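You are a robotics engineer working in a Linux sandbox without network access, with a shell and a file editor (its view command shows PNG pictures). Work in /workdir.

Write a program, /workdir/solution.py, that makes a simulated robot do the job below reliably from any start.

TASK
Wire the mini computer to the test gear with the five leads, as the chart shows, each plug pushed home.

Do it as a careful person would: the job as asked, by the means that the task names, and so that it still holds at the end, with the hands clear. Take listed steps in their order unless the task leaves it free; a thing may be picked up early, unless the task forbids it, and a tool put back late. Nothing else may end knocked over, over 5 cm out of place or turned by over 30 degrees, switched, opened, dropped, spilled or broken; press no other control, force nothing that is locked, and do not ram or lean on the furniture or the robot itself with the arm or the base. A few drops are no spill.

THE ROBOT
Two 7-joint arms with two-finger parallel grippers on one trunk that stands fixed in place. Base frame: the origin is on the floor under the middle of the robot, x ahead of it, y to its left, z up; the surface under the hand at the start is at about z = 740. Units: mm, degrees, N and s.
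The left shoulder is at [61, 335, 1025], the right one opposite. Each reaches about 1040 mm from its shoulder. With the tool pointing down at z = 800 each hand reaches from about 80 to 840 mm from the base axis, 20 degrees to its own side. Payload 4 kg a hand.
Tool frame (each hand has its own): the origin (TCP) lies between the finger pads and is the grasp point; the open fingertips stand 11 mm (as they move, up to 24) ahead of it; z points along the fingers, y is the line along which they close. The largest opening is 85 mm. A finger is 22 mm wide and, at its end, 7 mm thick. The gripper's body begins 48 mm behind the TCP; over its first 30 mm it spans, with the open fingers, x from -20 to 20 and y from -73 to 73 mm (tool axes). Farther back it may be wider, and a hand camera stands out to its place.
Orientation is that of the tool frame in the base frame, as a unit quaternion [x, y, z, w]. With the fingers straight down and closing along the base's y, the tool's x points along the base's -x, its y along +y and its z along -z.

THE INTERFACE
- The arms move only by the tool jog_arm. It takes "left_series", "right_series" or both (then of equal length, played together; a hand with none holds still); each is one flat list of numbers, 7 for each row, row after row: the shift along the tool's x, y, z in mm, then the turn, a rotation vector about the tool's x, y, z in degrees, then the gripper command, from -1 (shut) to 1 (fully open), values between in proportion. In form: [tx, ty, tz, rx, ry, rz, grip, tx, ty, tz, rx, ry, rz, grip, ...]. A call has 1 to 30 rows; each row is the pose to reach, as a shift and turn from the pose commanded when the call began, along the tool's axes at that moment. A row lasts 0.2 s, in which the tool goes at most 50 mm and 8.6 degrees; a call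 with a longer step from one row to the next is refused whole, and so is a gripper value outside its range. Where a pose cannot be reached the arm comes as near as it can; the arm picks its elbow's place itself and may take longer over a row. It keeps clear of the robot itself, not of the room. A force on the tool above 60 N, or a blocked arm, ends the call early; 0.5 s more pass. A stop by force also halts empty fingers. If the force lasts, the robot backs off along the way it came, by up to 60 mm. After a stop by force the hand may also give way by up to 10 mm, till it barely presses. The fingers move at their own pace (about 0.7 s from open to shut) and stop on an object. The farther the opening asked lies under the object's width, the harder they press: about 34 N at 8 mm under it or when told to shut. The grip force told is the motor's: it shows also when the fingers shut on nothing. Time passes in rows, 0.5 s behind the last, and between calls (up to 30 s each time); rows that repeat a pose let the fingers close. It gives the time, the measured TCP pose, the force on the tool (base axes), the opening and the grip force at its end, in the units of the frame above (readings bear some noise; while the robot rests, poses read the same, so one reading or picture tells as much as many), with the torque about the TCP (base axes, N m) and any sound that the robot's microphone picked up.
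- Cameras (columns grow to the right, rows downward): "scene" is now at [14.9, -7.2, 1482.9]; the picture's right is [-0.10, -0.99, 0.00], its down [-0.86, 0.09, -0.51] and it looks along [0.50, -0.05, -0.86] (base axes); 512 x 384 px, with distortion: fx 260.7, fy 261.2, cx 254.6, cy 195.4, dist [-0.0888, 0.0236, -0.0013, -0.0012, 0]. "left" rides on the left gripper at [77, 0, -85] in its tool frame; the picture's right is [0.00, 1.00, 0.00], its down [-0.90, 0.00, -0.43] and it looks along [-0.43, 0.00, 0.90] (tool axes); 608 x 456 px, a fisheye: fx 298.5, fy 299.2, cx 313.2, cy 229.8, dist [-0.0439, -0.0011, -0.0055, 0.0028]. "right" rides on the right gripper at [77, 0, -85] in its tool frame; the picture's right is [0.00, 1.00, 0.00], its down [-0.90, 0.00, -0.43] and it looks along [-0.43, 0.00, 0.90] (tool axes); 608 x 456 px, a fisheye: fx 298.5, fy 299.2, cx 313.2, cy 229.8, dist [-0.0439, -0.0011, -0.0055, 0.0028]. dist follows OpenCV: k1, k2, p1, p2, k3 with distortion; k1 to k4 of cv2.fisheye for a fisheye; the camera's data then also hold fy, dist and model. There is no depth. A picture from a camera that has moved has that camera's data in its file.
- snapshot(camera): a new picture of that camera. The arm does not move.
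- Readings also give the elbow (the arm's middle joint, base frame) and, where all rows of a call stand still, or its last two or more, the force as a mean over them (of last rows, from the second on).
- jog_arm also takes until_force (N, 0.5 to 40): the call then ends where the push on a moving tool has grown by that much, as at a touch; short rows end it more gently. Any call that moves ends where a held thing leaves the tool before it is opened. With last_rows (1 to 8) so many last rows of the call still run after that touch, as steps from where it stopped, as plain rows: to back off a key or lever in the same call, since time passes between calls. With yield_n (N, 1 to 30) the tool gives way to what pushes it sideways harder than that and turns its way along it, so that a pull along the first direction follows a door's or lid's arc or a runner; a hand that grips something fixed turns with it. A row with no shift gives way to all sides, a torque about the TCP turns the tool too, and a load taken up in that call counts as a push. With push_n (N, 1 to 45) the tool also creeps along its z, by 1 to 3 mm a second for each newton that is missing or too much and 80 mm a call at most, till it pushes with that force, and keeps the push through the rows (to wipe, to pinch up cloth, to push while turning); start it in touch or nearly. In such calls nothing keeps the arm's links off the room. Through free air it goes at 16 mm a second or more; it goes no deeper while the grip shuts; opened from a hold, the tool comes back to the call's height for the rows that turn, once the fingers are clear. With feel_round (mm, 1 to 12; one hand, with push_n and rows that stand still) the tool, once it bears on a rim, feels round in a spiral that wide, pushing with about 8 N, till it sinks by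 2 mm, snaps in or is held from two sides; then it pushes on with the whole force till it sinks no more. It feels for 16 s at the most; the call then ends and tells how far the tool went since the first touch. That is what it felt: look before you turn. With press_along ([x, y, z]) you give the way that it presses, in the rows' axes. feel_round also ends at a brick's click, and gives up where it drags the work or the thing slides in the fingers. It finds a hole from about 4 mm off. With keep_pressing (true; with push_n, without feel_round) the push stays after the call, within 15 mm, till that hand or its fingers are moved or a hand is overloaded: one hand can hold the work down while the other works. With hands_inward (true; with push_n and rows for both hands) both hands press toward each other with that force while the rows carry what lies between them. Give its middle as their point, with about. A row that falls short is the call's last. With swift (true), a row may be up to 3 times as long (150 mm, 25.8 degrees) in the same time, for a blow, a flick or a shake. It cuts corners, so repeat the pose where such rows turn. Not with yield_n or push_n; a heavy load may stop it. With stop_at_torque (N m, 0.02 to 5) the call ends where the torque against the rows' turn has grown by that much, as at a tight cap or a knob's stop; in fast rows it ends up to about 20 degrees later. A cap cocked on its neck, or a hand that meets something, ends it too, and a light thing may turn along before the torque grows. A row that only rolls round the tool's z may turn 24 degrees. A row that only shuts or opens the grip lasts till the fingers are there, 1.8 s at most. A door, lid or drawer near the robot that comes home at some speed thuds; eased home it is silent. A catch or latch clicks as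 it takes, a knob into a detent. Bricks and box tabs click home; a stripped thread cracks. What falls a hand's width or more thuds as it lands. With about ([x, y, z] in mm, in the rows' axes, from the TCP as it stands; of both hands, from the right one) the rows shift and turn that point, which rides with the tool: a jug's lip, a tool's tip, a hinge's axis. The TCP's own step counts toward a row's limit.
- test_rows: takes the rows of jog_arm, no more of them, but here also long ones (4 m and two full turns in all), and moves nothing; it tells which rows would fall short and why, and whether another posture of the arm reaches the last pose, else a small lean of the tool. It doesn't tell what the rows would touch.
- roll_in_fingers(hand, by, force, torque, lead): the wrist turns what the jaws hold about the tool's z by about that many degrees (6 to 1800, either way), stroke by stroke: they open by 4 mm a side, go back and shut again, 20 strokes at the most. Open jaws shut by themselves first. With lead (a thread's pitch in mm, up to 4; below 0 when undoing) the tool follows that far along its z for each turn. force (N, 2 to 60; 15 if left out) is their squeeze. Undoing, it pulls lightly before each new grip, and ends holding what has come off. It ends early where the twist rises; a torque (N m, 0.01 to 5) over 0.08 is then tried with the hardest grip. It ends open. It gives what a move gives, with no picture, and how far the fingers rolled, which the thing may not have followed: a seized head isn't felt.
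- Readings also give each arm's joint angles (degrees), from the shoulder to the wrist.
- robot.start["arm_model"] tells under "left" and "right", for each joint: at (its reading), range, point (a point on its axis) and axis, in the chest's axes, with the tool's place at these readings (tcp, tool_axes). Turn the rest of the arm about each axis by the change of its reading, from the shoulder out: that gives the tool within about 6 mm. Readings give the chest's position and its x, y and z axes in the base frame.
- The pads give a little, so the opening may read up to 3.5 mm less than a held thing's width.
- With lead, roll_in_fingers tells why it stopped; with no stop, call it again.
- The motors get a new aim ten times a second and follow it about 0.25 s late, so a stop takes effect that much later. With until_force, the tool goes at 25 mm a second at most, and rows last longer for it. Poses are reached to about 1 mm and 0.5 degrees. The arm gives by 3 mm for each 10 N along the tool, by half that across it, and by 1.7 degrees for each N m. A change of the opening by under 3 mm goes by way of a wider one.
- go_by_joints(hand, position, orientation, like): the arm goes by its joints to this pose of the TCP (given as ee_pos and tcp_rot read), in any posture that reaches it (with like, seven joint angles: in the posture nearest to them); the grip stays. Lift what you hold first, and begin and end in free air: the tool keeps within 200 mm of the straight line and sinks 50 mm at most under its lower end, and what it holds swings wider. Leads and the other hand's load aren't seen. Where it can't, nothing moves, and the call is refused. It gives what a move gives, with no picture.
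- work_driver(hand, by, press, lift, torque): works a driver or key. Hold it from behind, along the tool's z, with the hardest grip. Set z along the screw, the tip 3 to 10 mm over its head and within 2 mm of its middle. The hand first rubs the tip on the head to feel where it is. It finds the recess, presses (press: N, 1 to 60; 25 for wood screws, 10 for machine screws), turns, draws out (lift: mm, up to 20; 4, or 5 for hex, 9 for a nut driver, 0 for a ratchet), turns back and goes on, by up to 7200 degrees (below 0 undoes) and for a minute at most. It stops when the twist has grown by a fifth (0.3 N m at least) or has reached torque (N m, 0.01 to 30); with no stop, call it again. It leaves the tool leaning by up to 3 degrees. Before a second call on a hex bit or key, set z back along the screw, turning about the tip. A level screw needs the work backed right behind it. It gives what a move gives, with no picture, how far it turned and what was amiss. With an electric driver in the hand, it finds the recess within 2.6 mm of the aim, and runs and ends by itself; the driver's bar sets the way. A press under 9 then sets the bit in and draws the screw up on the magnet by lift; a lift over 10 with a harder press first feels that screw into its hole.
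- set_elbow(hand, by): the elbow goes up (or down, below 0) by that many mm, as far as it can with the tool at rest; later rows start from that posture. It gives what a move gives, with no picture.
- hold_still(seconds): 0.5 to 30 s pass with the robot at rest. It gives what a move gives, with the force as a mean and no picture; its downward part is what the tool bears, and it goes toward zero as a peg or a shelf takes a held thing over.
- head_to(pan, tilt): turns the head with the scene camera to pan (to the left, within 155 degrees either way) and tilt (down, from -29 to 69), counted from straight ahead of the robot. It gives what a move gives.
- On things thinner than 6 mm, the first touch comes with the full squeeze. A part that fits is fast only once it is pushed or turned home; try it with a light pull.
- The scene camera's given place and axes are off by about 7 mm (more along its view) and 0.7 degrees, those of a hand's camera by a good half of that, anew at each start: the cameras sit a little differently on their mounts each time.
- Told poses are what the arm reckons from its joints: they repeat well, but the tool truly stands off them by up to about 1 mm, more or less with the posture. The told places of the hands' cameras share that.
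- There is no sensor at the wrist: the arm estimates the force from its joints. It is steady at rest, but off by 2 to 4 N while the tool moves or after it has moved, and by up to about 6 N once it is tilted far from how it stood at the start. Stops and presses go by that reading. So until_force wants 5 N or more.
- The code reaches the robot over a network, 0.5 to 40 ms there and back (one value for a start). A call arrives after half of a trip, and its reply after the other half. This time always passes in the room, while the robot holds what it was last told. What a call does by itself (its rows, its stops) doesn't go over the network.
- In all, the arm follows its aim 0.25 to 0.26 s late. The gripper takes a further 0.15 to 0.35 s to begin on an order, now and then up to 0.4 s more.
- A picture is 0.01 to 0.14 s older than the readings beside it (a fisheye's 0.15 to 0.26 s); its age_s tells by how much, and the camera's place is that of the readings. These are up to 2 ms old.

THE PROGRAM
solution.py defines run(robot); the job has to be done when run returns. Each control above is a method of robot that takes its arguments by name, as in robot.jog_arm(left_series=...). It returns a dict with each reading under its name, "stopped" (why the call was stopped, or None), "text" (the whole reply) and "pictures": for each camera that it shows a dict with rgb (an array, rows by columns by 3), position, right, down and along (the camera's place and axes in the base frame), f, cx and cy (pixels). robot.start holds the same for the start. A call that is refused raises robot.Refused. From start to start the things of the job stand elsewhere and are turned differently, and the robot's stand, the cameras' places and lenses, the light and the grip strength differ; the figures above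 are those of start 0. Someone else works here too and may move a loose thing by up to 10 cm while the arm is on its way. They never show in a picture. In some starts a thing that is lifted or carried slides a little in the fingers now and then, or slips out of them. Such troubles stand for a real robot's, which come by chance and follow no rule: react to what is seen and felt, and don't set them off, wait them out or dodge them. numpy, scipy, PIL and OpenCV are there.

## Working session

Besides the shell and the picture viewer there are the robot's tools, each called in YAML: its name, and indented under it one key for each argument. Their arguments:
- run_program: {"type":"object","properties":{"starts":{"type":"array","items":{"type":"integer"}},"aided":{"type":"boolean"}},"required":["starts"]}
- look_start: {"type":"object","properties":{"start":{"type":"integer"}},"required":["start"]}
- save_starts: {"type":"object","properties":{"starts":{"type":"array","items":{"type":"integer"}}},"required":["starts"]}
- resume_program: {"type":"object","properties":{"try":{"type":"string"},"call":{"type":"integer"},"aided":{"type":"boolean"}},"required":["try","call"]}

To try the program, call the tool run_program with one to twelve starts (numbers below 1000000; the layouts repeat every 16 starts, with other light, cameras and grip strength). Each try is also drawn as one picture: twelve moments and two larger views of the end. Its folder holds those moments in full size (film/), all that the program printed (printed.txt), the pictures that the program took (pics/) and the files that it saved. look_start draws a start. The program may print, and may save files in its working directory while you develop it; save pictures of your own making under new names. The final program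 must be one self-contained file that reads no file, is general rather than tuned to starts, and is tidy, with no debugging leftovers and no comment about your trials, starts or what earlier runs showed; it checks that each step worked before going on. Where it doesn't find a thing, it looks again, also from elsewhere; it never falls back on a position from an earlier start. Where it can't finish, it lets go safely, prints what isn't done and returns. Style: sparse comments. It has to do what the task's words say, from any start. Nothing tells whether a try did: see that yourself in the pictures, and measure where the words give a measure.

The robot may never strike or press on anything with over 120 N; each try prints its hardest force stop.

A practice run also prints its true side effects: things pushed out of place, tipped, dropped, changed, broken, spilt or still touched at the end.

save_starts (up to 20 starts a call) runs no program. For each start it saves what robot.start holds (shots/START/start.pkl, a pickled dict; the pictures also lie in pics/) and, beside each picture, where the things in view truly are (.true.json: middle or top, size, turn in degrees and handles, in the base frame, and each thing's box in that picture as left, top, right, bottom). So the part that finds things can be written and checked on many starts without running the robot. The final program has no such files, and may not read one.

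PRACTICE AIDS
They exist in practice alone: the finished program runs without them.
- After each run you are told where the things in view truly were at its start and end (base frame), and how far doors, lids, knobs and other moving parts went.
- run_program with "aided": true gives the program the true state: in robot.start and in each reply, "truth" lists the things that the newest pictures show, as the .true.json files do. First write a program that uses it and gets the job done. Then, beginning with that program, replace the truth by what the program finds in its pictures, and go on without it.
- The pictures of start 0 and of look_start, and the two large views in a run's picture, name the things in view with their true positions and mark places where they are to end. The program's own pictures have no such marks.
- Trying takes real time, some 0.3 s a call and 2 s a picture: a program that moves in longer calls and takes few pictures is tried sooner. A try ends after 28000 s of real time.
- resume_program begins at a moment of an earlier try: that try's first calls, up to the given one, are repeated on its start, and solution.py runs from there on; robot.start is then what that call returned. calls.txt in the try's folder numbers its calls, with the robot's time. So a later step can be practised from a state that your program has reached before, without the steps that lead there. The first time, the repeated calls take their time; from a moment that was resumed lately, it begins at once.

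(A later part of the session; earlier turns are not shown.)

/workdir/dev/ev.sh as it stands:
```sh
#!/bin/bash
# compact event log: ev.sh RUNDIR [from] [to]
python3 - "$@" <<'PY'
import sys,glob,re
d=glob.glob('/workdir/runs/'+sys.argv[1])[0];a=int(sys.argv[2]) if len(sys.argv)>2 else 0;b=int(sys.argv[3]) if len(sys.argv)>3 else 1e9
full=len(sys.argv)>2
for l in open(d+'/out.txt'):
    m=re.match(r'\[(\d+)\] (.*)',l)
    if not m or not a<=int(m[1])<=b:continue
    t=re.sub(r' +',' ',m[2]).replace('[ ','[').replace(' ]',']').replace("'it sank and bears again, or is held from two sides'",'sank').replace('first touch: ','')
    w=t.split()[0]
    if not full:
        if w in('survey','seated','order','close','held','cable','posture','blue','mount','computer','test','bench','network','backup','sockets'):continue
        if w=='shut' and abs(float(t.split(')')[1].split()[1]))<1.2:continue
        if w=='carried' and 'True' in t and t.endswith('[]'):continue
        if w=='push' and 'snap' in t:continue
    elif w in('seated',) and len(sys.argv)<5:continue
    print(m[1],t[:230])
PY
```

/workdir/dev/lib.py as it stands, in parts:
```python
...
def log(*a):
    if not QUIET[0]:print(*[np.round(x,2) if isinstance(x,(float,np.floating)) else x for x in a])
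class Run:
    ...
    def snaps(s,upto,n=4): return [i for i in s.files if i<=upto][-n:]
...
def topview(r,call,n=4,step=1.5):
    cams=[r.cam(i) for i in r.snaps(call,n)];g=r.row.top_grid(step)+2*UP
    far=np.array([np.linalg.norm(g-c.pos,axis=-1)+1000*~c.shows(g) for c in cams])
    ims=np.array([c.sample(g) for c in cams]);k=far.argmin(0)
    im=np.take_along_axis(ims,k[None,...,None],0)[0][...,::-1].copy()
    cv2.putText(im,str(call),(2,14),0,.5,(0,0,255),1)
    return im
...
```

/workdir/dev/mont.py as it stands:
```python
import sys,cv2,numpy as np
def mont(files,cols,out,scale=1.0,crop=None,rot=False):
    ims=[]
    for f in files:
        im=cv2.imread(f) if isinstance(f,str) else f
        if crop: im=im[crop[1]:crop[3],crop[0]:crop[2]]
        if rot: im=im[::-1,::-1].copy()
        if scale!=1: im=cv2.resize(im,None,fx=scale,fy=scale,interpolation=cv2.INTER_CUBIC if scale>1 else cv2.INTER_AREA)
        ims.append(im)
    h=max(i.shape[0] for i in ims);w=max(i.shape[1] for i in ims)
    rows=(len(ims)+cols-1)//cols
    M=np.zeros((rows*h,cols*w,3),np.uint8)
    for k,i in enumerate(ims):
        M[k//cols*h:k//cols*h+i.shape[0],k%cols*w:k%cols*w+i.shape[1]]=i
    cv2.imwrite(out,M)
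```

```bash
cd /workdir; for s in 2 4 8 9 10 11 12 13 14 15; do echo == $s; dev/ev.sh 014_start$s | grep -v ' PLUG\| pinched\| drawn' | cut -c1-150; done
```

```text
== 2
18  socket computer POWER 0.98 [0. -1.2 -0.4] 0.0
18  socket computer VIDEO 0.97 [0. -0.8 -0.4] 30.8
18  socket computer NET 0.97 [0. 0. -0.4] 18.8
18  socket computer USB 0.98 [0. 0.4 0.] 21.2
18  socket computer SOUND 0.97 [0. 0.8 0.] 0.0
20  socket test screen VIDEO 0.68 [0. -0.4 0.4] 31.6
22  socket bench supply MINI 0.95 [0. 0.4 0.] 22.0
22  socket bench supply MINI 0.96 [0. -0.4 0.] 35.6
24  socket network switch TEST 0.66 [0. -2.4 0.8] 23.2
24  socket network switch TEST 0.6 [0. -1.2 0.8] 30.0
26  socket backup drive USB 0.98 [0. -1.6 1.2] 20.8
28  socket test speaker INPUT 0.76 [0. -2. 1.2] 29.6
36 PULL sound right 7.96 45 (([434.3, -363.7, 742.]), (12.147422832269193)) (([303.7, -393.5, 742.]), (-18.35083002885819)) [(([424., -196.]), 62), ((
105 PULL net right 29.7 45 (([393. , -163.1, 742.]), (83.7000257840221)) (([284. , -245.6, 742.]), (61.740379083301434)) [(([402., -106.]), 62), (([35
242 PULL sound right -0.07 40.0 (([324.5, -220.2, 742.]), 99.17309838974359) (([341.5, -225.6, 742.]), 67.34451429109282) [(([381., -131.]), 67)]
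274  push 14 [20.7 -1.5 1.5] [-1. -0.5 -1.] ['[6.9, -2.5, 1.5]', sank]
275  push 24 [24.3 -1.8 -0.] [-16.2 -4.1 0.] []
278  push 14 [23. -1.7 0.3] [-0.8 -0.5 -1.4] ['[8.2, -2.0, -2.6]', sank]
279  push 24 [24.1 -1.5 0.4] [-21.7 -5.5 4.4] []
282  push 14 [23.8 -1.5 -0.1] [-1.6 -1.8 -1.] ['[8.5, -1.6, 3.5]', sank]
283  push 24 [24.6 -1.4 0.3] [-22.2 -6.2 3.4] []
284  FAILED
309  push 14 [10.8 -2.1 2.] [-1.1 -1.8 -0.4] ['[7.3, -2.2, 1.6]', sank]
310  push 24 [13.8 -2.2 0.8] [-19.6 -3.9 1.3] []
313  push 14 [13.6 -2. 0.1] [-0.9 -0.9 0.7] ['[9.7, -2.3, -3.2]', sank]
== 4
18  socket computer POWER 0.98 [0. -1.2 -0.4] 0.0
18  socket computer VIDEO 0.95 [0. -0.8 0.] 30.8
18  socket computer NET 0.98 [0. 0. 0.] 20.0
18  socket computer USB 0.95 [0. 0.4 0.] 21.2
18  socket computer SOUND 0.96 [0. 1.2 0.] 0.0
21  socket test screen VIDEO 0.7 [0. -2.8 1.2] 32.0
23  socket bench supply MINI 0.97 [0. -2. 1.6] 22.4
23  socket bench supply MINI 0.97 [0. -2.8 1.6] 32.0
25  socket network switch TEST 0.38 [0. -0.8 0.] 33.2
25  socket network switch TEST 0.56 [0. 0. -0.4] 31.6
27  socket network switch TEST 0.46 [0. -0.8 -0.4] 27.2
27  socket network switch TEST 0.63 [0. 0. -0.4] 32.4
29  socket backup drive USB 0.98 [0. -0.4 0.] 20.8
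31  socket test speaker INPUT 0.71 [0. 0. 0.] 29.2
39 PULL sound right 23.04 45 (([447.3, -308.6, 742.]), (179.84939906514413)) (([296.5, -387.8, 742.]), (149.48699258021773)) [(([411., -198.]), 62), (
59 PULL power left 28.77 45 (([406.2, 26.7, 742.]), (122.54013593898387)) (([270. , -85.3, 742.]), (101.40488416172701)) [(([410., 93.]), 62), (([369.
118  push 14 [11.4 -0. -3.9] [-1.1 -0.6 -0.3] ['[4.7, 0.3, -3.9]', sank]
190  push 14 [10.2 0.3 -0.9] [-1.2 1.2 -1.] ['[10.1, 0.0, -0.8]', sank]
225 PULL video left 31.39 28.0 (([336.4, 101. , 742.]), 93.2962847108715) (([361.2, 95.2, 742.]), 71.97826720970485) [(([381., 156.]), 72)]
== 8
18  socket computer POWER 0.99 [0. -0.8 -0.4] 0.0
18  socket computer VIDEO 0.98 [0. -0.8 -0.4] 30.8
18  socket computer NET 0.95 [0. -0.4 -0.4] 18.0
18  socket computer USB 0.97 [0. 0. -0.4] 21.6
18  socket computer SOUND 0.98 [0. 0.4 -0.4] 0.0
21  socket test screen VIDEO 0.84 [0. 0.8 0.4] 32.4
23  socket bench supply MINI 0.98 [0. 0.8 -0.4] 22.4
23  socket bench supply MINI 0.97 [0. 0.4 -0.4] 32.4
25  socket network switch TEST 0.68 [0. 0. -0.4] 22.8
25  socket network switch TEST 0.66 [0. 0.4 -0.4] 28.8
27  socket backup drive USB 0.93 [0. 0.4 -0.4] 20.8
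29  socket test speaker INPUT 0.76 [0. 1.2 -1.2] 29.6
37 PULL power left 33.1 45 (([470.5, 147.9, 742.]), (-178.73451915860616)) (([328.7, 64.7, 742.]), (-204.83345593568876)) [(([453., 258.]), 62), (([41
105 PULL net right 24.83 45 (([395.7, -209.8, 742.]), (168.2521754152951)) (([399.6, -309.6, 742.]), (178.81567337922291)) [(([482., -131.]), 75), (([
110  landed on something True [1.1 0.9 2.7] [-0.6 1.1 7.3]
119 PULL net right 24.89 45 (([396.5, -210. , 742.]), (169.06703566160192)) (([400.4, -309.6, 742.]), (179.56962805447077)) [(([482., -130.]), 75), ((
124  landed on something True [0.3 0.5 2.4] [0.7 0.5 7.1]
133 PULL net right 24.88 45 (([396.7, -210.1, 742.]), (166.48113847578236)) (([399.8, -309.5, 742.]), (176.73583881624364)) [(([482., -131.]), 75), ((
138  landed on something True [0.1 0.7 2.4] [1.3 1.6 5.7]
147 PULL net right 25.43 45 (([395.8, -209.9, 742.]), (169.5128678563686)) (([399.4, -309.6, 742.]), (179.9710284884511)) [(([482., -131.]), 75), (([4
252  push 14 [9. 0.3 0.8] [0.6 -0.4 -0.9] ['[4.7, -0.2, -0.4]', sank]
== 9
18  socket computer POWER 0.63 [0. -1.6 -2.] 0.0
18  socket computer VIDEO 0.95 [0. -1.2 0.] 31.2
18  socket computer NET 0.97 [0. -0.4 0.] 20.8
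18  socket computer USB 0.98 [0. 0. 0.] 22.0
18  socket computer SOUND 0.98 [0. 0.4 0.] 28.8
20  socket test screen VIDEO 0.87 [0. 0. 0.4] 32.0
22  socket bench supply MINI 0.98 [0. 0. 0.] 22.0
22  socket bench supply MINI 0.97 [0. -0.4 0.] 32.0
24  socket network switch TEST 0.72 [0. 1.2 1.6] 25.2
24  socket network switch TEST 0.73 [0. 2. 1.6] 31.2
26  socket backup drive USB 0.98 [0. 0.8 1.2] 21.2
28  socket test speaker INPUT 0.77 [0. 1.2 0.8] 31.6
36 PULL net right 30.08 45 (([342.5, -118.5, 742.]), (-14.602697427591536)) (([336.9, -286.4, 742.]), (-3.7248571856921586)) [(([414., -82.]), 75), ((
287 PULL usb right 25.0 46.0 (([284.9, -12.2, 742.]), -61.063980282706915) (([269.9, -15.6, 742.]), -82.32393009876262) [(([286., -137.]), -82)]
297 PULL usb right 31.51 19.0 (([340.2, -82.9, 742.]), -46.60768438601549) (([273.3, -102.2, 742.]), -85.37527859136488) [(([276., -135.]), -85)]
== 10
18  socket computer POWER 0.99 [0. -1.6 0.] 0.0
18  socket computer VIDEO 0.97 [0. -0.8 0.] 30.8
18  socket computer NET 0.96 [0. -0.4 0.] 20.4
18  socket computer USB 0.97 [0. 0.4 0.] 21.2
18  socket computer SOUND 0.98 [0. 0.8 0.4] 35.6
20  socket test screen VIDEO 0.85 [0. 0. 0.4] 32.0
22  socket bench supply MINI 0.98 [0. 0. 1.2] 22.0
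22  socket bench supply MINI 0.97 [0. -0.8 1.2] 31.2
24  socket network switch TEST 0.73 [0. 1.2 3.6] 26.8
24  socket network switch TEST 0.74 [0. 2.4 3.6] 31.2
26  socket backup drive USB 0.98 [0. 1.2 2.8] 20.4
28  socket test speaker INPUT 0.74 [0. 1.2 2.] 31.6
36 PULL sound left 30.43 45 (([431.8, -313.9, 742.]), (124.30769652324405)) (([234.8, -351. , 742.]), (83.65146879838433)) [(([405., -199.]), 50), (([
57 PULL net right 7.97 45 (([427.4, -108.8, 742.]), (-179.33522997035234)) (([263.7, -161.2, 742.]), (-210.2579850872022)) [(([413., -4.]), 50), (([37
76 PULL power left 31.04 45 (([321.5, 176.8, 742.]), (-35.7202126031649)) (([343.7, -7.9, 742.]), (-15.109351756565822)) [(([418., 192.]), 75), (([383
97 PULL net right 23.21 28.0 (([391.7, -83.4, 742.]), 59.06989960805323) (([363.9, -56.3, 742.]), 53.778957489412115) [(([400., -8.]), 54)]
116 PULL net right 28.42 22.0 (([381.2, -42.7, 742.]), 69.1362601648982) (([400.4, -61.9, 742.]), 40.05993742164347) [(([431., -36.]), 40)]
135 PULL net right 29.94 25.0 (([399.4, -73.9, 742.]), 51.197093136683414) (([370.5, -43.8, 742.]), 51.85072995700984) [(([402., -4.]), 52)]
192  push 14 [3.9 -1.3 3.1] [0.3 0. 0.6] ['[6.8, -1.2, 2.4]', sank]
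195  push 14 [5.8 -0.9 3.9] [-1.8 0.1 0.6] ['[5.2, 0.0, 0.5]', sank]
209 PULL power left 34.0 22.0 (([419.5, 132. , 742.]), 69.01825237627136) (([374.4, 145. , 742.]), 81.79421741441763) [(([381., 188.]), 82)]
== 11
18  socket computer POWER 0.98 [0. -0.4 -0.4] 33.2
18  socket computer VIDEO 0.98 [0. -0.4 -0.4] 31.6
18  socket computer NET 0.98 [0. 0. -0.4] 20.4
18  socket computer USB 0.98 [0. 0.4 -0.4] 21.6
18  socket computer SOUND 0.97 [0. 0.8 -0.4] 31.6
21  socket test screen VIDEO 0.76 [0. -1.6 -1.2] 32.0
23  socket bench supply MINI 0.94 [0. -1.6 -2.8] 22.4
23  socket bench supply MINI 0.97 [0. -2. -2.8] 32.4
25  socket network switch TEST 0.66 [0. -0.4 -0.4] 25.2
25  socket network switch TEST 0.7 [0. -0.4 0.] 32.0
27  socket backup drive USB 0.98 [0. -0.8 -0.8] 21.6
29  socket test speaker INPUT 0.73 [0. -0.4 -0.4] 31.6
37 PULL power left 31.62 45 (([563.1, 135.9, 742.]), (-163.93368868998246)) (([385.4, 16.8, 742.]), (-195.51336775727438)) [(([508., 214.]), 62), (([4
273  shut (10, 0) -24 -14.1 [-4. -0. 23.1]
304 PULL usb right 29.2 34.0 (([382.2, -226.2, 742.]), 61.85850546081431) (([403.6, -254.9, 742.]), 28.637923988600583) [(([476., -215.]), 29)]
323 PULL usb right 27.41 37.0 (([392.6, -249.7, 742.]), 45.56720141013055) (([402.4, -268.1, 742.]), 23.067149740111105) [(([488., -232.]), 23)]
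342 PULL usb right 28.0 37.0 (([386. , -254.1, 742.]), 39.21177548892719) (([398. , -285.1, 742.]), 13.208331998495552) [(([488., -264.]), 13)]
386 PULL usb right 18.14 25.0 (([367.7, -144.4, 742.]), 76.66291389726979) (([394.2, -152.5, 742.]), 67.95759743656944) [(([414., -104.]), 68)]
405 PULL usb right 22.61 28.0 (([372.8, -158. , 742.]), 74.95791464143504) (([331.5, -153.4, 742.]), 91.68477156712892) [(([330., -91.]), 92)]
== 12
18  socket computer POWER 0.98 [0. -1.6 -0.4] 0.0
18  socket computer VIDEO 0.96 [0. -1.2 -0.8] 30.8
18  socket computer NET 0.97 [0. -0.4 -0.8] 18.4
18  socket computer USB 0.96 [0. 0.4 -0.4] 21.6
18  socket computer SOUND 0.97 [0. 1.2 -0.8] 0.0
20  socket test screen VIDEO 0.81 [0. -0.8 0.8] 31.6
22  socket bench supply MINI 0.94 [0. 0. 0.8] 22.0
22  socket bench supply MINI 0.95 [0. -0.8 1.2] 32.0
24  socket network switch TEST 0.66 [0. -3.2 2.8] 27.2
24  socket network switch TEST 0.68 [0. -2. 2.8] 31.6
26  socket backup drive USB 0.98 [0. -2.8 2.4] 21.2
28  socket test speaker INPUT 0.75 [0. -2.4 2.] 29.2
36 PULL net right 27.55 45 (([376.6, -156.2, 742.]), (151.16239343164756)) (([273.5, -244.2, 742.]), (137.0068420678624)) [(([400., -51.]), 62), (([35
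126 PULL power left 14.19 45 (([422.4, 169.8, 742.]), (135.69551981972143)) (([318.4, 129.1, 742.]), (105.76950124124673)) [(([420., 319.]), 75), (([3
264 PULL sound right 30.4 31.0 (([322.1, -300.5, 742.]), 78.60323630759932) (([358.8, -313.4, 742.]), 62.60323630759943) [(([392., -250.]), 63)]
307 PULL usb right 31.12 28.0 (([307.4, -113.5, 742.]), 96.3533817466427) (([348.8, -116.3, 742.]), 78.11990839539413) [(([362., -55.]), 78)]
== 13
18  socket computer POWER 0.99 [0. -1.2 -0.8] 0.0
18  socket computer VIDEO 0.97 [0. -0.4 -0.4] 31.2
18  socket computer NET 0.99 [0. 0. -0.4] 20.4
18  socket computer USB 0.98 [0. 0.8 0.] 21.2
18  socket computer SOUND 0.97 [0. 1.6 0.] 0.0
20  socket test screen VIDEO 0.85 [0. 0. 0.4] 31.6
22  socket bench supply MINI 0.97 [0. 1.2 0.8] 22.0
22  socket bench supply MINI 0.97 [0. 0.4 0.8] 31.2
24  socket network switch TEST 0.69 [0. -1.2 3.2] 26.8
24  socket network switch TEST 0.69 [0. 0.4 3.2] 31.2
26  socket backup drive USB 0.98 [0. -0.8 2.] 20.8
28  socket test speaker INPUT 0.76 [0. -0.8 3.2] 30.8
36 PULL sound right 31.55 45 (([375.4, -310.4, 742.]), (152.82760417159145)) (([238.9, -367.8, 742.]), (133.12676736087965)) [(([403., -204.]), 50), (
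58 PULL net right 32.5 45 (([376.8, -134.1, 742.]), (161.22629314894007)) (([255.6, -257.7, 742.]), (147.20410950810825)) [(([382., -62.]), 62), (([33
== 14
18  socket computer POWER 0.8 [0. -1.6 -2.] 0.0
18  socket computer VIDEO 0.9 [0. -1.2 -0.4] 31.6
18  socket computer NET 0.98 [0. -0.8 -0.4] 18.8
18  socket computer USB 0.97 [0. -0.4 -0.4] 21.6
18  socket computer SOUND 0.97 [0. 0.4 0.] 30.8
20  socket test screen VIDEO 0.83 [0. 0. 0.] 31.6
22  socket bench supply MINI 0.97 [0. 2. 0.4] 22.0
22  socket bench supply MINI 0.96 [0. 1.2 0.4] 31.6
24  socket network switch TEST 0.72 [0. -1.2 2.4] 26.4
24  socket network switch TEST 0.59 [0. 0. 2.4] 30.4
26  socket backup drive USB 0.98 [0. -0.8 1.2] 20.8
28  socket test speaker INPUT 0.68 [0. -0.4 1.2] 31.2
181 PULL sound right 26.26 45 (([509.1, -279.4, 742.]), (-170.34713551555063)) (([344.1, -303.8, 742.]), (-205.23685095225926)) [(([506., -138.]), 50)
== 15
18  socket computer POWER 0.99 [0. -2. 0.] 0.0
18  socket computer VIDEO 0.98 [0. -2. -0.4] 30.8
18  socket computer NET 0.99 [0. -1.6 -0.4] 19.2
18  socket computer USB 0.98 [0. -1.2 -0.4] 21.6
18  socket computer SOUND 0.71 [0. 0.4 -0.4] 0.0
21  socket test screen VIDEO 0.92 [0. -0.4 0.] 32.0
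23  socket bench supply MINI 0.98 [0. 0.8 -0.8] 22.0
23  socket bench supply MINI 0.98 [0. 0.4 -0.8] 32.0
25  socket network switch TEST 0.68 [0. -1.2 -0.8] 25.2
25  socket network switch TEST 0.63 [0. -0.8 -0.8] 32.0
27  socket backup drive USB 0.98 [0. -0.8 0.4] 20.8
29  socket test speaker INPUT 0.78 [0. -1.2 0.4] 31.2
37 PULL sound right 33.26 45 (([378.9, -343.8, 742.]), (162.67869459851318)) (([233.1, -398.3, 742.]), (139.8739684516195)) [(([395., -236.]), 50), ((
41  landed on something False [5.8 -2.1 29.1] [0. 0. 0.]
50 PULL sound right 32.68 45 (([369. , -337.9, 742.]), (134.54019163892463)) (([227.1, -390. , 742.]), (112.11227089700805)) [(([395., -237.]), 50), (
167 PULL usb right 23.94 46.0 (([227.8, -136.8, 742.]), -51.697527051435166) (([242.7, -134.6, 742.]), -76.53379890670462) [(([271., -254.]), -77)]
186 PULL usb right 24.05 37.0 (([258.4, -159.1, 742.]), 0.44369755775643605) (([239.6, -163.4, 742.]), -82.10363541534038) [(([252., -255.]), -82)]
```

```bash
cd /workdir; sed -i "s/'backup','sockets')/'backup','sockets','socket')/" dev/ev.sh; dev/ev.sh 014_start6 30 186; echo; dev/ev.sh 014_start6 485 540; echo ==7; dev/ev.sh 014_start7 265 324;  dev/ev.sh 014_start7 406 430; echo == 2; dev/ev.sh 014_start2 250 320
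```

```text
36 survey t 53.1 power(455 328 85 0.92 [(4.5, 0)]) power(499 326 85 0.84 [(4.5, 0)]) video(369 325 92 0.81 [(4.5, 0)]) video(325 323 93 0.76 [(4.5, 0)]) net(484 54 121 0.54 [(4.5, 0)]) net(446 32 121 0.52 [(4.5, 0)]) usb(376 -68 82 0
36  order ['net', 'power', 'video', 'sound', 'usb'] 15.54
36 PLUG network switch TEST right [484. 54. 747.] 121
38  close [486.4 53.9 746.5] 118.31 0.74 [(4.5, 0), (3.0, 0), (4.5, 8), (3.0, 8), (4.5, -8)] False TRUE d[0.7 1.9 -0.5] 119 tilt90
43  shut (4, -13) 0 1.0 [-5.6 -0. 23.6]
44  held [-0. 0.3 -0.1] [-0.2 -0.6 -0.1] 0.62 w 16.0 TRUE d[0.6 1.8 -0.2] 119 tilt90
45  carried True [-0.2 0.1 -0.1] []
46  held [1.5 -0.3 -0.5] [0.2 -0.5 -0.1] 0.72 w 15.6 TRUE d[-0.8 -0.5 -0.5] 0 tilt90
48  push 14 [11.3 -0.6 0.6] [-3. 0.7 -1.5] ['[10.4, 0.4, 0.1]', 'heard: snap', sank]
59 survey t 97.4 power(455 330 85 0.86 [(4.5, 0)]) power(499 325 85 0.83 [(4.5, 0)]) video(369 325 92 0.80 [(4.5, 0)]) video(326 322 93 0.76 [(4.5, 0)]) net(461 -30 106 0.52 [(4.5, 0)]) usb(376 -69 82 0.81 [(4.5, 8)]) usb(413 -76 68 
59  order ['power', 'video', 'net', 'sound', 'usb'] 12.51
59 PLUG computer NET right [461. -30. 747.] 106
61  close [461.7 -29.8 746.5] 101.82 0.8 [(4.5, 0), (3.0, 0), (4.5, 8), (3.0, 8), (4.5, -8)] False TRUE d[-1.7 1.5 2.5] 101 tilt77
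67  shut (10, -7) 0 0.2 [-4.8 0. 23.9]
68  held [2.6 -0.3 0.5] [-0.1 -0. 0.3] 0.59 w 15.2 TRUE d[-1.5 1.4 3.6] 103 tilt78
69  carried True [-1.4 0.9 -0.2] []
70  held [4.5 -0.3 0.1] [0.4 0.1 0.3] 0.73 w 15.2 TRUE d[-2.6 -0.2 3.6] 1 tilt78
72  push 14 [8.9 0.4 0.5] [-0.7 0. -1.3] ['[3.1, 0.1, -0.6]', sank]
73  push 24 [10.2 0.8 1.2] [-22.9 -6.9 5.6] []
76  push 14 [9. 0.6 1.5] [-1.7 0.5 -0.7] ['[3.3, 0.4, -0.2]', sank]
77  push 24 [10.1 0.8 1.9] [-21.2 -5.5 3.] []
81  push 14 [9.2 0.6 1.1] [-2.4 0.2 -0.8] ['[5.8, 0.7, 4.6]', sank]
82  push 24 [10.2 0.7 1.6] [-22.7 -6.1 6.3] []
83  FAILED
96 survey t 177.2 power(455 332 85 0.79 [(4.5, 0)]) power(499 327 85 0.78 [(4.5, 0)]) video(369 325 92 0.81 [(4.5, 0)]) video(326 323 93 0.77 [(4.5, 0)]) net(480 -28 71 0.60 [(4.5, 0)]) usb(376 -68 82 0.80 [(4.5, 0)]) usb(409 -74 77 
96  order ['power', 'video', 'net', 'sound', 'usb'] 11.49
96 PLUG computer NET left [480. -28. 747.] 71
99  close [480.9 -18.1 746.5] 54.76 0.53 [(3.0, 24), (4.5, -24), (3.0, -24), (3.0, 32), (4.5, -32)] False TRUE d[-7.9 -1.2 7.5] 56 tilt61
101  close [481.8 -19.8 746.5] 55.77 0.59 [(4.5, 0), (3.0, 0), (4.5, 8), (3.0, 8), (4.5, -8)] False TRUE d[-7. 0.5 7.5] 56 tilt61
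106  shut (10, 0) 0 -0.2 [-5.4 -0. 21.4]
107  held [2.7 0.1 0.9] [-0.1 0.5 0.1] 0.59 w 14.8 TRUE d[-7. 0.1 6.9] 56 tilt61
108  carried True [-1.1 -0.9 -0.3] []
109  held [4.6 0. 0.8] [-0.1 0.4 0.1] 0.72 w 14.8 TRUE d[-7.4 -0.1 6.8] 0 tilt60
112  push 14 [15.1 -0.1 2.8] [-2. -1.3 0.5] ['[4.1, 0.3, 2.0]', sank]
113  push 24 [16.4 -0.7 2.9] [-21.5 3.5 7.] []
116  push 14 [11.7 0.2 4.2] [-5.4 -7.1 -4.9] ['[0.1, 0.3, 0.1]']
117  push 24 [13. 0.5 4.4] [-22.5 -3. -0.6] []
121  push 14 [15.1 -0.2 2.4] [-2.4 -3.4 -0.5] ['[5.4, 0.0, 6.4]', sank]
122  push 24 [16.3 -0.4 2.6] [-21.5 3.4 6.3] []
123  FAILED
136 survey t 263.5 power(456 330 85 0.82 [(4.5, 0)]) power(499 326 85 0.81 [(4.5, 0)]) video(369 325 92 0.80 [(4.5, 0)]) video(326 323 92 0.76 [(4.5, 0)]) net(486 -27 65 0.53 [(4.5, 0)]) usb(401 -53 82 0.69 []) usb(376 -68 77 0.66 [(4
136  order ['power', 'video', 'net', 'sound', 'usb'] 8.96
136 PLUG computer NET left [486. -27. 747.] 65
139  close [482.5 -17.1 746.5] 9.13 0.41 [(4.5, 0), (3.0, 0), (4.5, 8), (3.0, 8), (4.5, -8)] False TRUE d[-4.4 -3.6 9.5] 31 tilt52
141  close [486.3 -24.5 746.5] 48.96 0.46 [(4.5, 0), (3.0, 0), (4.5, 8), (3.0, 8), (4.5, -8)] False TRUE d[-3.8 4.7 9.5] 31 tilt52
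146  shut (10, 0) 0 0.2 [-5. -0. 21.7]
147  held [1.5 -0.1 -0.2] [-0.1 -0.1 0.4] 0.09 w 15.2 TRUE d[2.3 0.5 9.4] 50 tilt53
148  carried True [0.9 -1.1 -0.7] []
149  held [0. 0. 0.] [0. 0. 0.] 0.07 w 15.2 TRUE d[1.9 0.9 9.1] 2 tilt53
151  push 14 [6.5 -1.1 1.8] [0.4 -2.1 1.2] ['[2.8, -0.7, 1.7]', sank]
154  push 14 [4.2 -0.3 4.1] [-7.1 -6. 4.6] ['[-0.1, 0.4, 0.2]']
157  push 14 [6.7 -0.6 2.1] [0. -1. -1.3] ['[4.7, -0.9, 6.4]', sank]
158  FAILED
171 survey t 348.7 power(455 330 85 0.91 [(4.5, 0)]) power(498 326 85 0.89 [(4.5, 0)]) video(369 324 92 0.78 [(4.5, 0)]) video(325 322 93 0.75 [(4.5, 0)]) net(494 -23 60 0.55 [(4.5, 0)]) usb(373 -67 68 0.81 [(3.0, 0)]) usb(400 -41 76 
171  order ['power', 'video', 'net', 'sound', 'usb'] 6.0
171 PLUG computer NET left [494. -23. 747.] 60
178  gone TRUE d[11.4 10.3 -71.9] 29 tilt51
186 survey t 372.6 power(455 330 85 0.90 [(4.5, 0)]) power(498 326 84 0.86 [(4.5, 0)]) video(369 325 92 0.80 [(4.5, 0)]) video(325 323 93 0.76 [(4.5, 0)]) net(494 -23 60 0.56 [(4.5, 0)]) usb(373 -67 68 0.80 [(3.0, 0)]) usb(400 -41 76 
186  order ['power', 'video', 'net', 'sound', 'usb'] 6.0
186 PULL net right 25.99 31.0 (([442.5, -66.6, 742.]), 4.282388599298586) (([397.4, -124.9, 742.]), -53.232359636827354) [(([440., -181.]), -53)]

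493 survey t 866.8 net(452 -81 49 0.40 [(4.5, 0)])
493  order ['net'] 0
493 PLUG computer NET right [452. -81. 746.] 49
498  gone TRUE d[-5.5 10.2 -77.8] -47 tilt91
506 survey t 898.1 net(453 -80 53 0.49 [(4.5, 0)])
506  order ['net'] 0
506 PLUG computer NET right [453. -80. 746.] 53
508  gone TRUE d[-7.4 9.2 -76.7] -47 tilt91
516 survey t 910.3 net(452 -81 43 0.54 [(4.5, 0)])
516  order ['net'] 0
516 PULL net right 11.53 55.0 (([392.8, -208.7, 742.]), 120.70837881236646) (([399.5, -200.9, 742.]), 133.93346882606755) [(([295., -93.]), 134)]
518  cable 0.71 [0.4 0.3 -0.]
523  pinched 2.3
524  drawn 2.3 [-1. 1.6 0.7] []
535 survey t 943.4 net(449 -70 38 0.51 [(4.5, 8)])
535  order ['net'] 0
==7
265 survey t 415.5 usb(245 -123 92 0.70 [(4.5, 0)]) usb(293 -97 84 0.43 [(3.0, 8)])
265  order ['usb'] 0
265 PLUG backup drive USB right [293. -97. 744.] 84
267  close [293.3 -97.6 744.5] 83.39 0.67 [] False TRUE d[1.2 0.5 -0.5] 84 tilt90
275 survey t 429.5 usb(246 -123 92 0.70 [(4.5, 0)]) usb(293 -97 84 0.40 [(3.0, 8)])
275  order ['usb'] 0
275 PLUG computer USB right [246. -123. 744.] 92
277  close [245.2 -123.5 744.5] 90.66 0.81 [(4.5, 0), (3.0, 0), (4.5, 8), (3.0, 8), (4.5, -8)] False TRUE d[1.2 0.1 -0.5] 91 tilt90
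282  shut (4, 0) 0 0.3 [-3. 0. 21.7]
283  held [1.4 -0.2 -0.] [0. -1. -0.1] 0.87 w 17.3 TRUE d[1.5 0.5 0.6] 90 tilt90
284  carried True [0.7 -0.1 -1.1] []
285  held [2.1 -0. -0.9] [-0. -0.7 0.1] 0.73 w 16.7 TRUE d[0.1 1.3 0.3] 0 tilt90
287  push 14 [11.7 -1.3 -0.1] [1.2 0.7 -1.1] ['[6.8, -0.5, 0.1]', 'heard: snap', sank]
298 survey t 465.0 usb(327 -96 -14 0.55 [(4.5, 0)])
298  order ['usb'] 0
298 PLUG backup drive USB right [327. -96. 744.] -14
300  close [325.7 -94.7 744.5] -13.03 0.54 [(4.5, 0), (3.0, 0), (4.5, 8), (3.0, 8), (4.5, -8)] True TRUE d[-0. -0. -0.5] -14 tilt90
305  shut (10, 0) 0 -0.3 [-3.2 0. 22.9]
306  held [1.3 0.5 -0.6] [-0.1 4.5 -0.4] 0.47 w 16.7 TRUE d[-0.2 1. 0.3] -13 tilt90
308  carried True [1. 11.7 0.4] []
309  held [2. 0. -1.] [0.2 4.3 -0.3] 0.54 w 16.7 TRUE d[1.1 1.3 0.4] 0 tilt90
312  push 14 [9.9 0.5 0.5] [-2.1 -1.2 -1.2] ['[7.0, -0.4, 0.3]', 'heard: snap', sank]
323 survey t 496.2 
323 POP
406  push 18 [11.8 -0.4 0.5] [-18.4 -1.1 6.2] []
419 survey t 616.4 net(437 -8 48 0.49 [(4.5, 0)])
419  order ['net'] 0
== 2
250  drawn 2.9 [-0.6 -1.8 1.1] []
261 survey t 403.1 usb(296 -94 113 0.82 [(3.0, 16)]) usb(267 -120 110 0.75 [(3.0, 0)]) sound(349 -128 91 0.94 [(4.5, -16)])
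261  order ['sound', 'usb'] 1.0
261 PLUG computer SOUND right [349. -128. 745.] 91
263  close [349. -125. 745.] 90.8 0.99 [(4.5, 16), (3.0, 16), (4.5, 24), (3.0, 24), (4.5, -24)] False TRUE d[-1.6 0.9 4.] 91 tilt86
269  shut (10, 0) 16 -0.1 [-4.3 0. 23.5]
270  held [-4.9 -0.2 -0.4] [-0. -0.4 0.3] 0.77 w 9.9 TRUE d[-9.7 0.6 2.1] 95 tilt81
271  carried True [0.1 -0.5 -1.1] []
272  held [-5. -0.1 -0.7] [-0. -0.6 0.2] 0.78 w 9.9 TRUE d[-12.1 1.4 2.1] 3 tilt81
274  push 14 [20.7 -1.5 1.5] [-1. -0.5 -1.] ['[6.9, -2.5, 1.5]', sank]
275  push 24 [24.3 -1.8 -0.] [-16.2 -4.1 0.] []
278  push 14 [23. -1.7 0.3] [-0.8 -0.5 -1.4] ['[8.2, -2.0, -2.6]', sank]
279  push 24 [24.1 -1.5 0.4] [-21.7 -5.5 4.4] []
282  push 14 [23.8 -1.5 -0.1] [-1.6 -1.8 -1.] ['[8.5, -1.6, 3.5]', sank]
283  push 24 [24.6 -1.4 0.3] [-22.2 -6.2 3.4] []
284  FAILED
297 survey t 472.6 usb(298 -101 112 0.83 [(3.0, 0)]) usb(268 -124 111 0.75 [(4.5, 0)]) sound(349 -139 86 0.91 [(4.5, 0)])
297  order ['sound', 'usb'] 1.0
297 PLUG computer SOUND right [349. -139. 745.] 86
299  close [348.8 -138.1 745.] 85.47 0.98 [(4.5, 0), (3.0, 0), (4.5, 8), (3.0, 8), (4.5, -8)] False TRUE d[0.5 0.1 1.] 86 tilt84
304  shut (10, 0) 0 -0.1 [-4.1 0. 22.8]
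305  held [0. -0.2 -0.3] [0. 1.3 0.4] 1.0 w 9.9 TRUE d[0.4 0.5 1.] 86 tilt84
306  carried True [-0.1 -1.8 -2.3] []
307  held [1.3 0. -0.9] [0.1 4.3 0.5] 0.92 w 9.9 TRUE d[-1.1 1.3 1.4] 1 tilt85
309  push 14 [10.8 -2.1 2.] [-1.1 -1.8 -0.4] ['[7.3, -2.2, 1.6]', sank]
310  push 24 [13.8 -2.2 0.8] [-19.6 -3.9 1.3] []
313  push 14 [13.6 -2. 0.1] [-0.9 -0.9 0.7] ['[9.7, -2.3, -3.2]', sank]
314  push 24 [18. -2.1 -0.3] [-15.7 -4.7 3.] ['heard: snap']
```

```bash
cd /workdir; cat > dev/tv.py <<'E'
from lib import *
ims=[]
for arg in sys.argv[1:]:
  name,calls=arg.split(':');r=Run(name)
  for call in map(int,calls.split(',')): ims.append(topview(r,call))
mont(ims,2,'/workdir/view/a.png')
E
cat > dev/pv.py <<'E'
from lib import *
ims=[]
for arg in sys.argv[1:]:
  name,calls=arg.split(':');r=Run(name)
  for call in map(int,calls.split(',')):
    i=r.snaps(call,1)[0];im=cv2.imread(r.files[i]);cv2.putText(im,'%s %d'%(name,i),(2,14),0,.5,(0,0,255),1);ims.append(im)
mont(ims,min(3,len(ims)),'/workdir/view/b.png')
E
cd dev; python3 tv.py 014_start6:36,59,96,136,171,186 014_start7:83,265,298,419; python3 pv.py 014_start6:70,110,150
```

```text
(no output)
```

View /workdir/view/a.png

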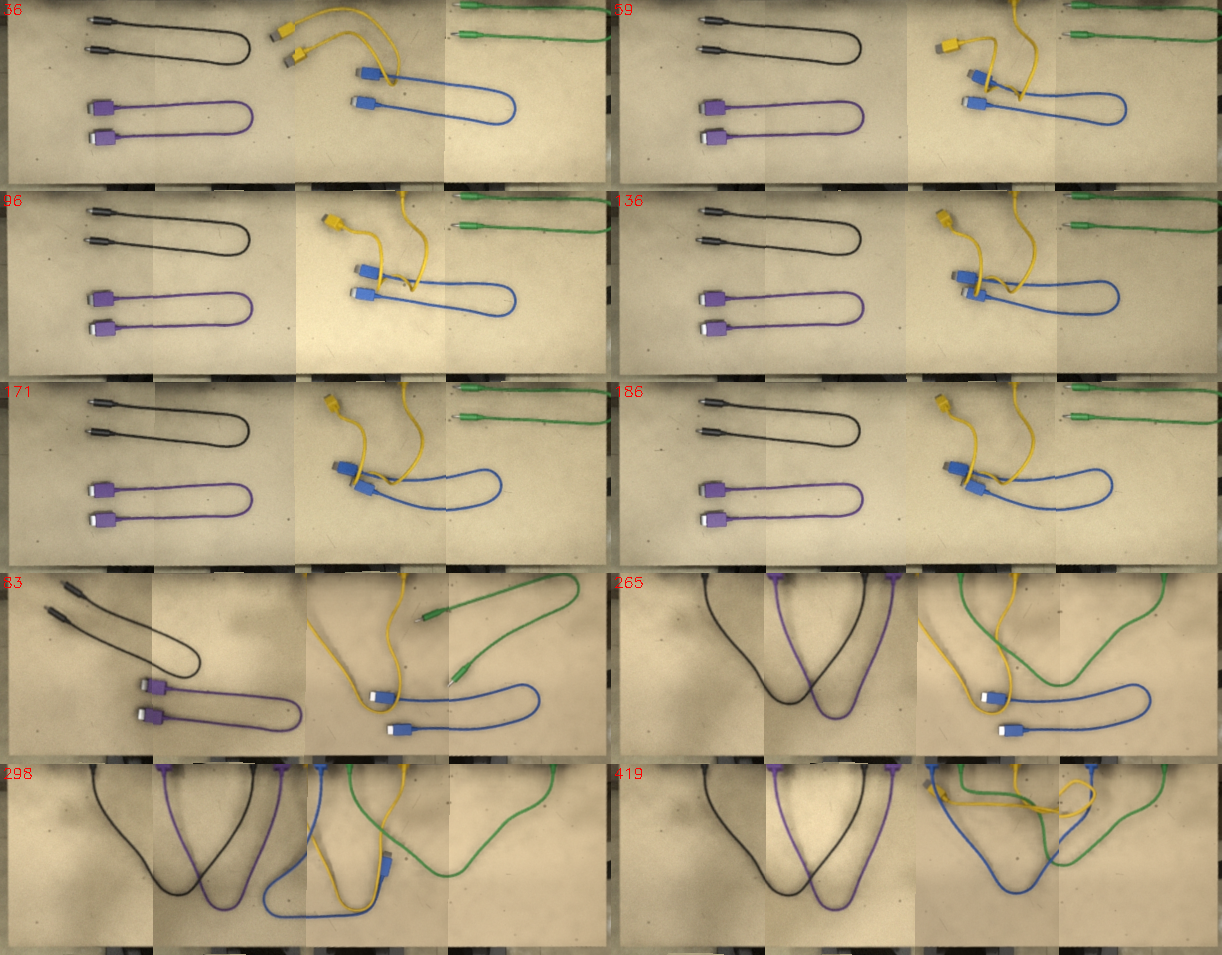

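View /workdir/view/b.png

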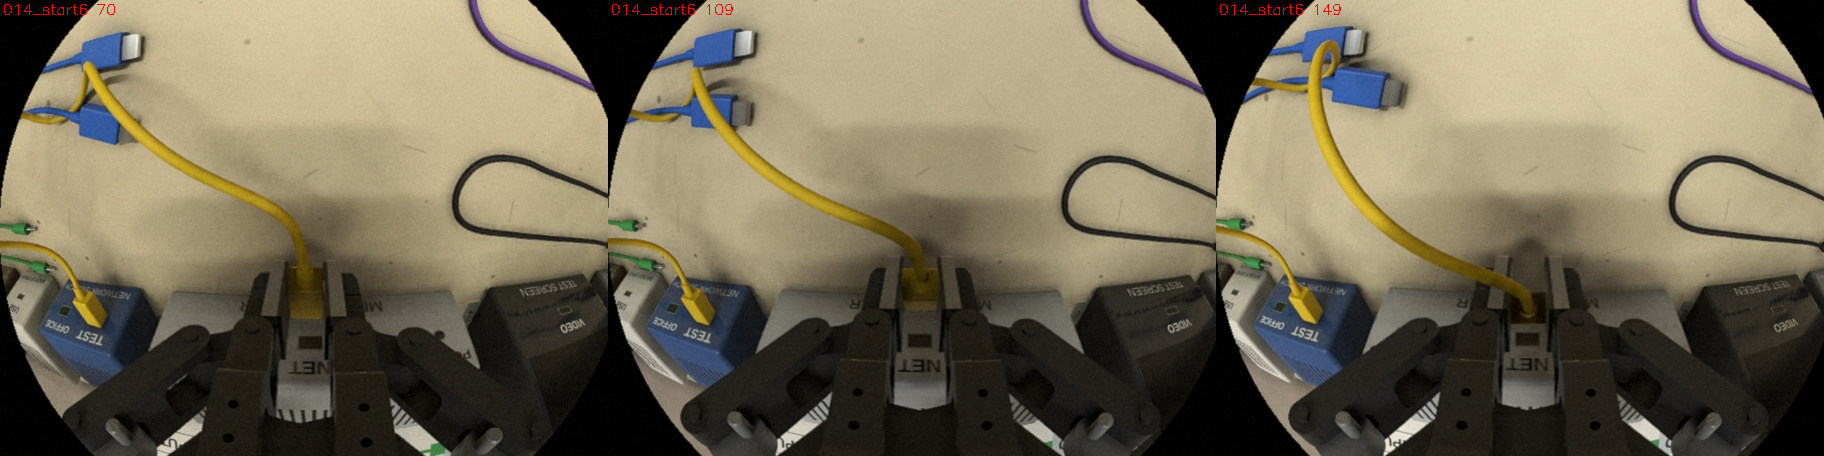

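```bash
cd /workdir/dev; python3 - <<'E'
from lib import *
import re
r=Run('014_start7')
for i in range(304,316): print(i,r.log[i][0],[l for l in r.log[i][2].get('text','').split('\n') if 'heard' in l or 'force:' in l and 'right_wrist' in l])
F=[]
for d in sorted(glob.glob('/workdir/runs/014_*')):
    for l in open(d+'/out.txt'):
        m=re.search(r'carried True \[(.*?)\]',l)
        if m:
            f=np.array(m[1].split(),float)
            F.append(np.linalg.norm(f))
            if F[-1]>3.5:print(d[-8:],l.strip())
print(np.percentile(F,[50,90,95]))
E
python3 tv.py 014_start6:422,446,465,493,516,535 014_start12:264,307,372 014_start11:304,386,405; python3 pv.py 014_start6:178,498,508
```

```text
304 jog_arm ['right_wrist_force: [0.1, 0.3, 3.1]']
305 jog_arm ['right_wrist_force: [-0.2, 0.4, 3.4]']
306 snapshot []
307 jog_arm ['right_wrist_force: [0.2, -0.5, 0.8]']
308 jog_arm ['right_wrist_force: [1.0, 11.7, 0.4]']
309 snapshot []
310 jog_arm ['right_wrist_force: [-1.3, -1.2, 2.0]', 'heard: pop']
311 jog_arm ['right_wrist_force: [-0.4, -3.5, 1.6]']
312 jog_arm ['right_wrist_force: [-2.1, -1.2, -1.2]', 'heard: snap']
313 jog_arm ['right_wrist_force: [-1.6, -1.9, -1.0]']
314 jog_arm ['right_wrist_force: [-1.4, -1.9, -0.5]']
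315 jog_arm ['right_wrist_force: [-0.6, 1.7, -0.2]']
4_start6 [249]  carried True [ 1.8 -2.3 -2.4] []
4_start7 [308]  carried True [ 1.  11.7  0.4] []
4_start8 [320]  carried True [ 3.1 -1.7  0.7] []
4_start9 [205]  carried True [ 2.8  1.5 -1.7] []
[1.51 2.78 3.04]
```

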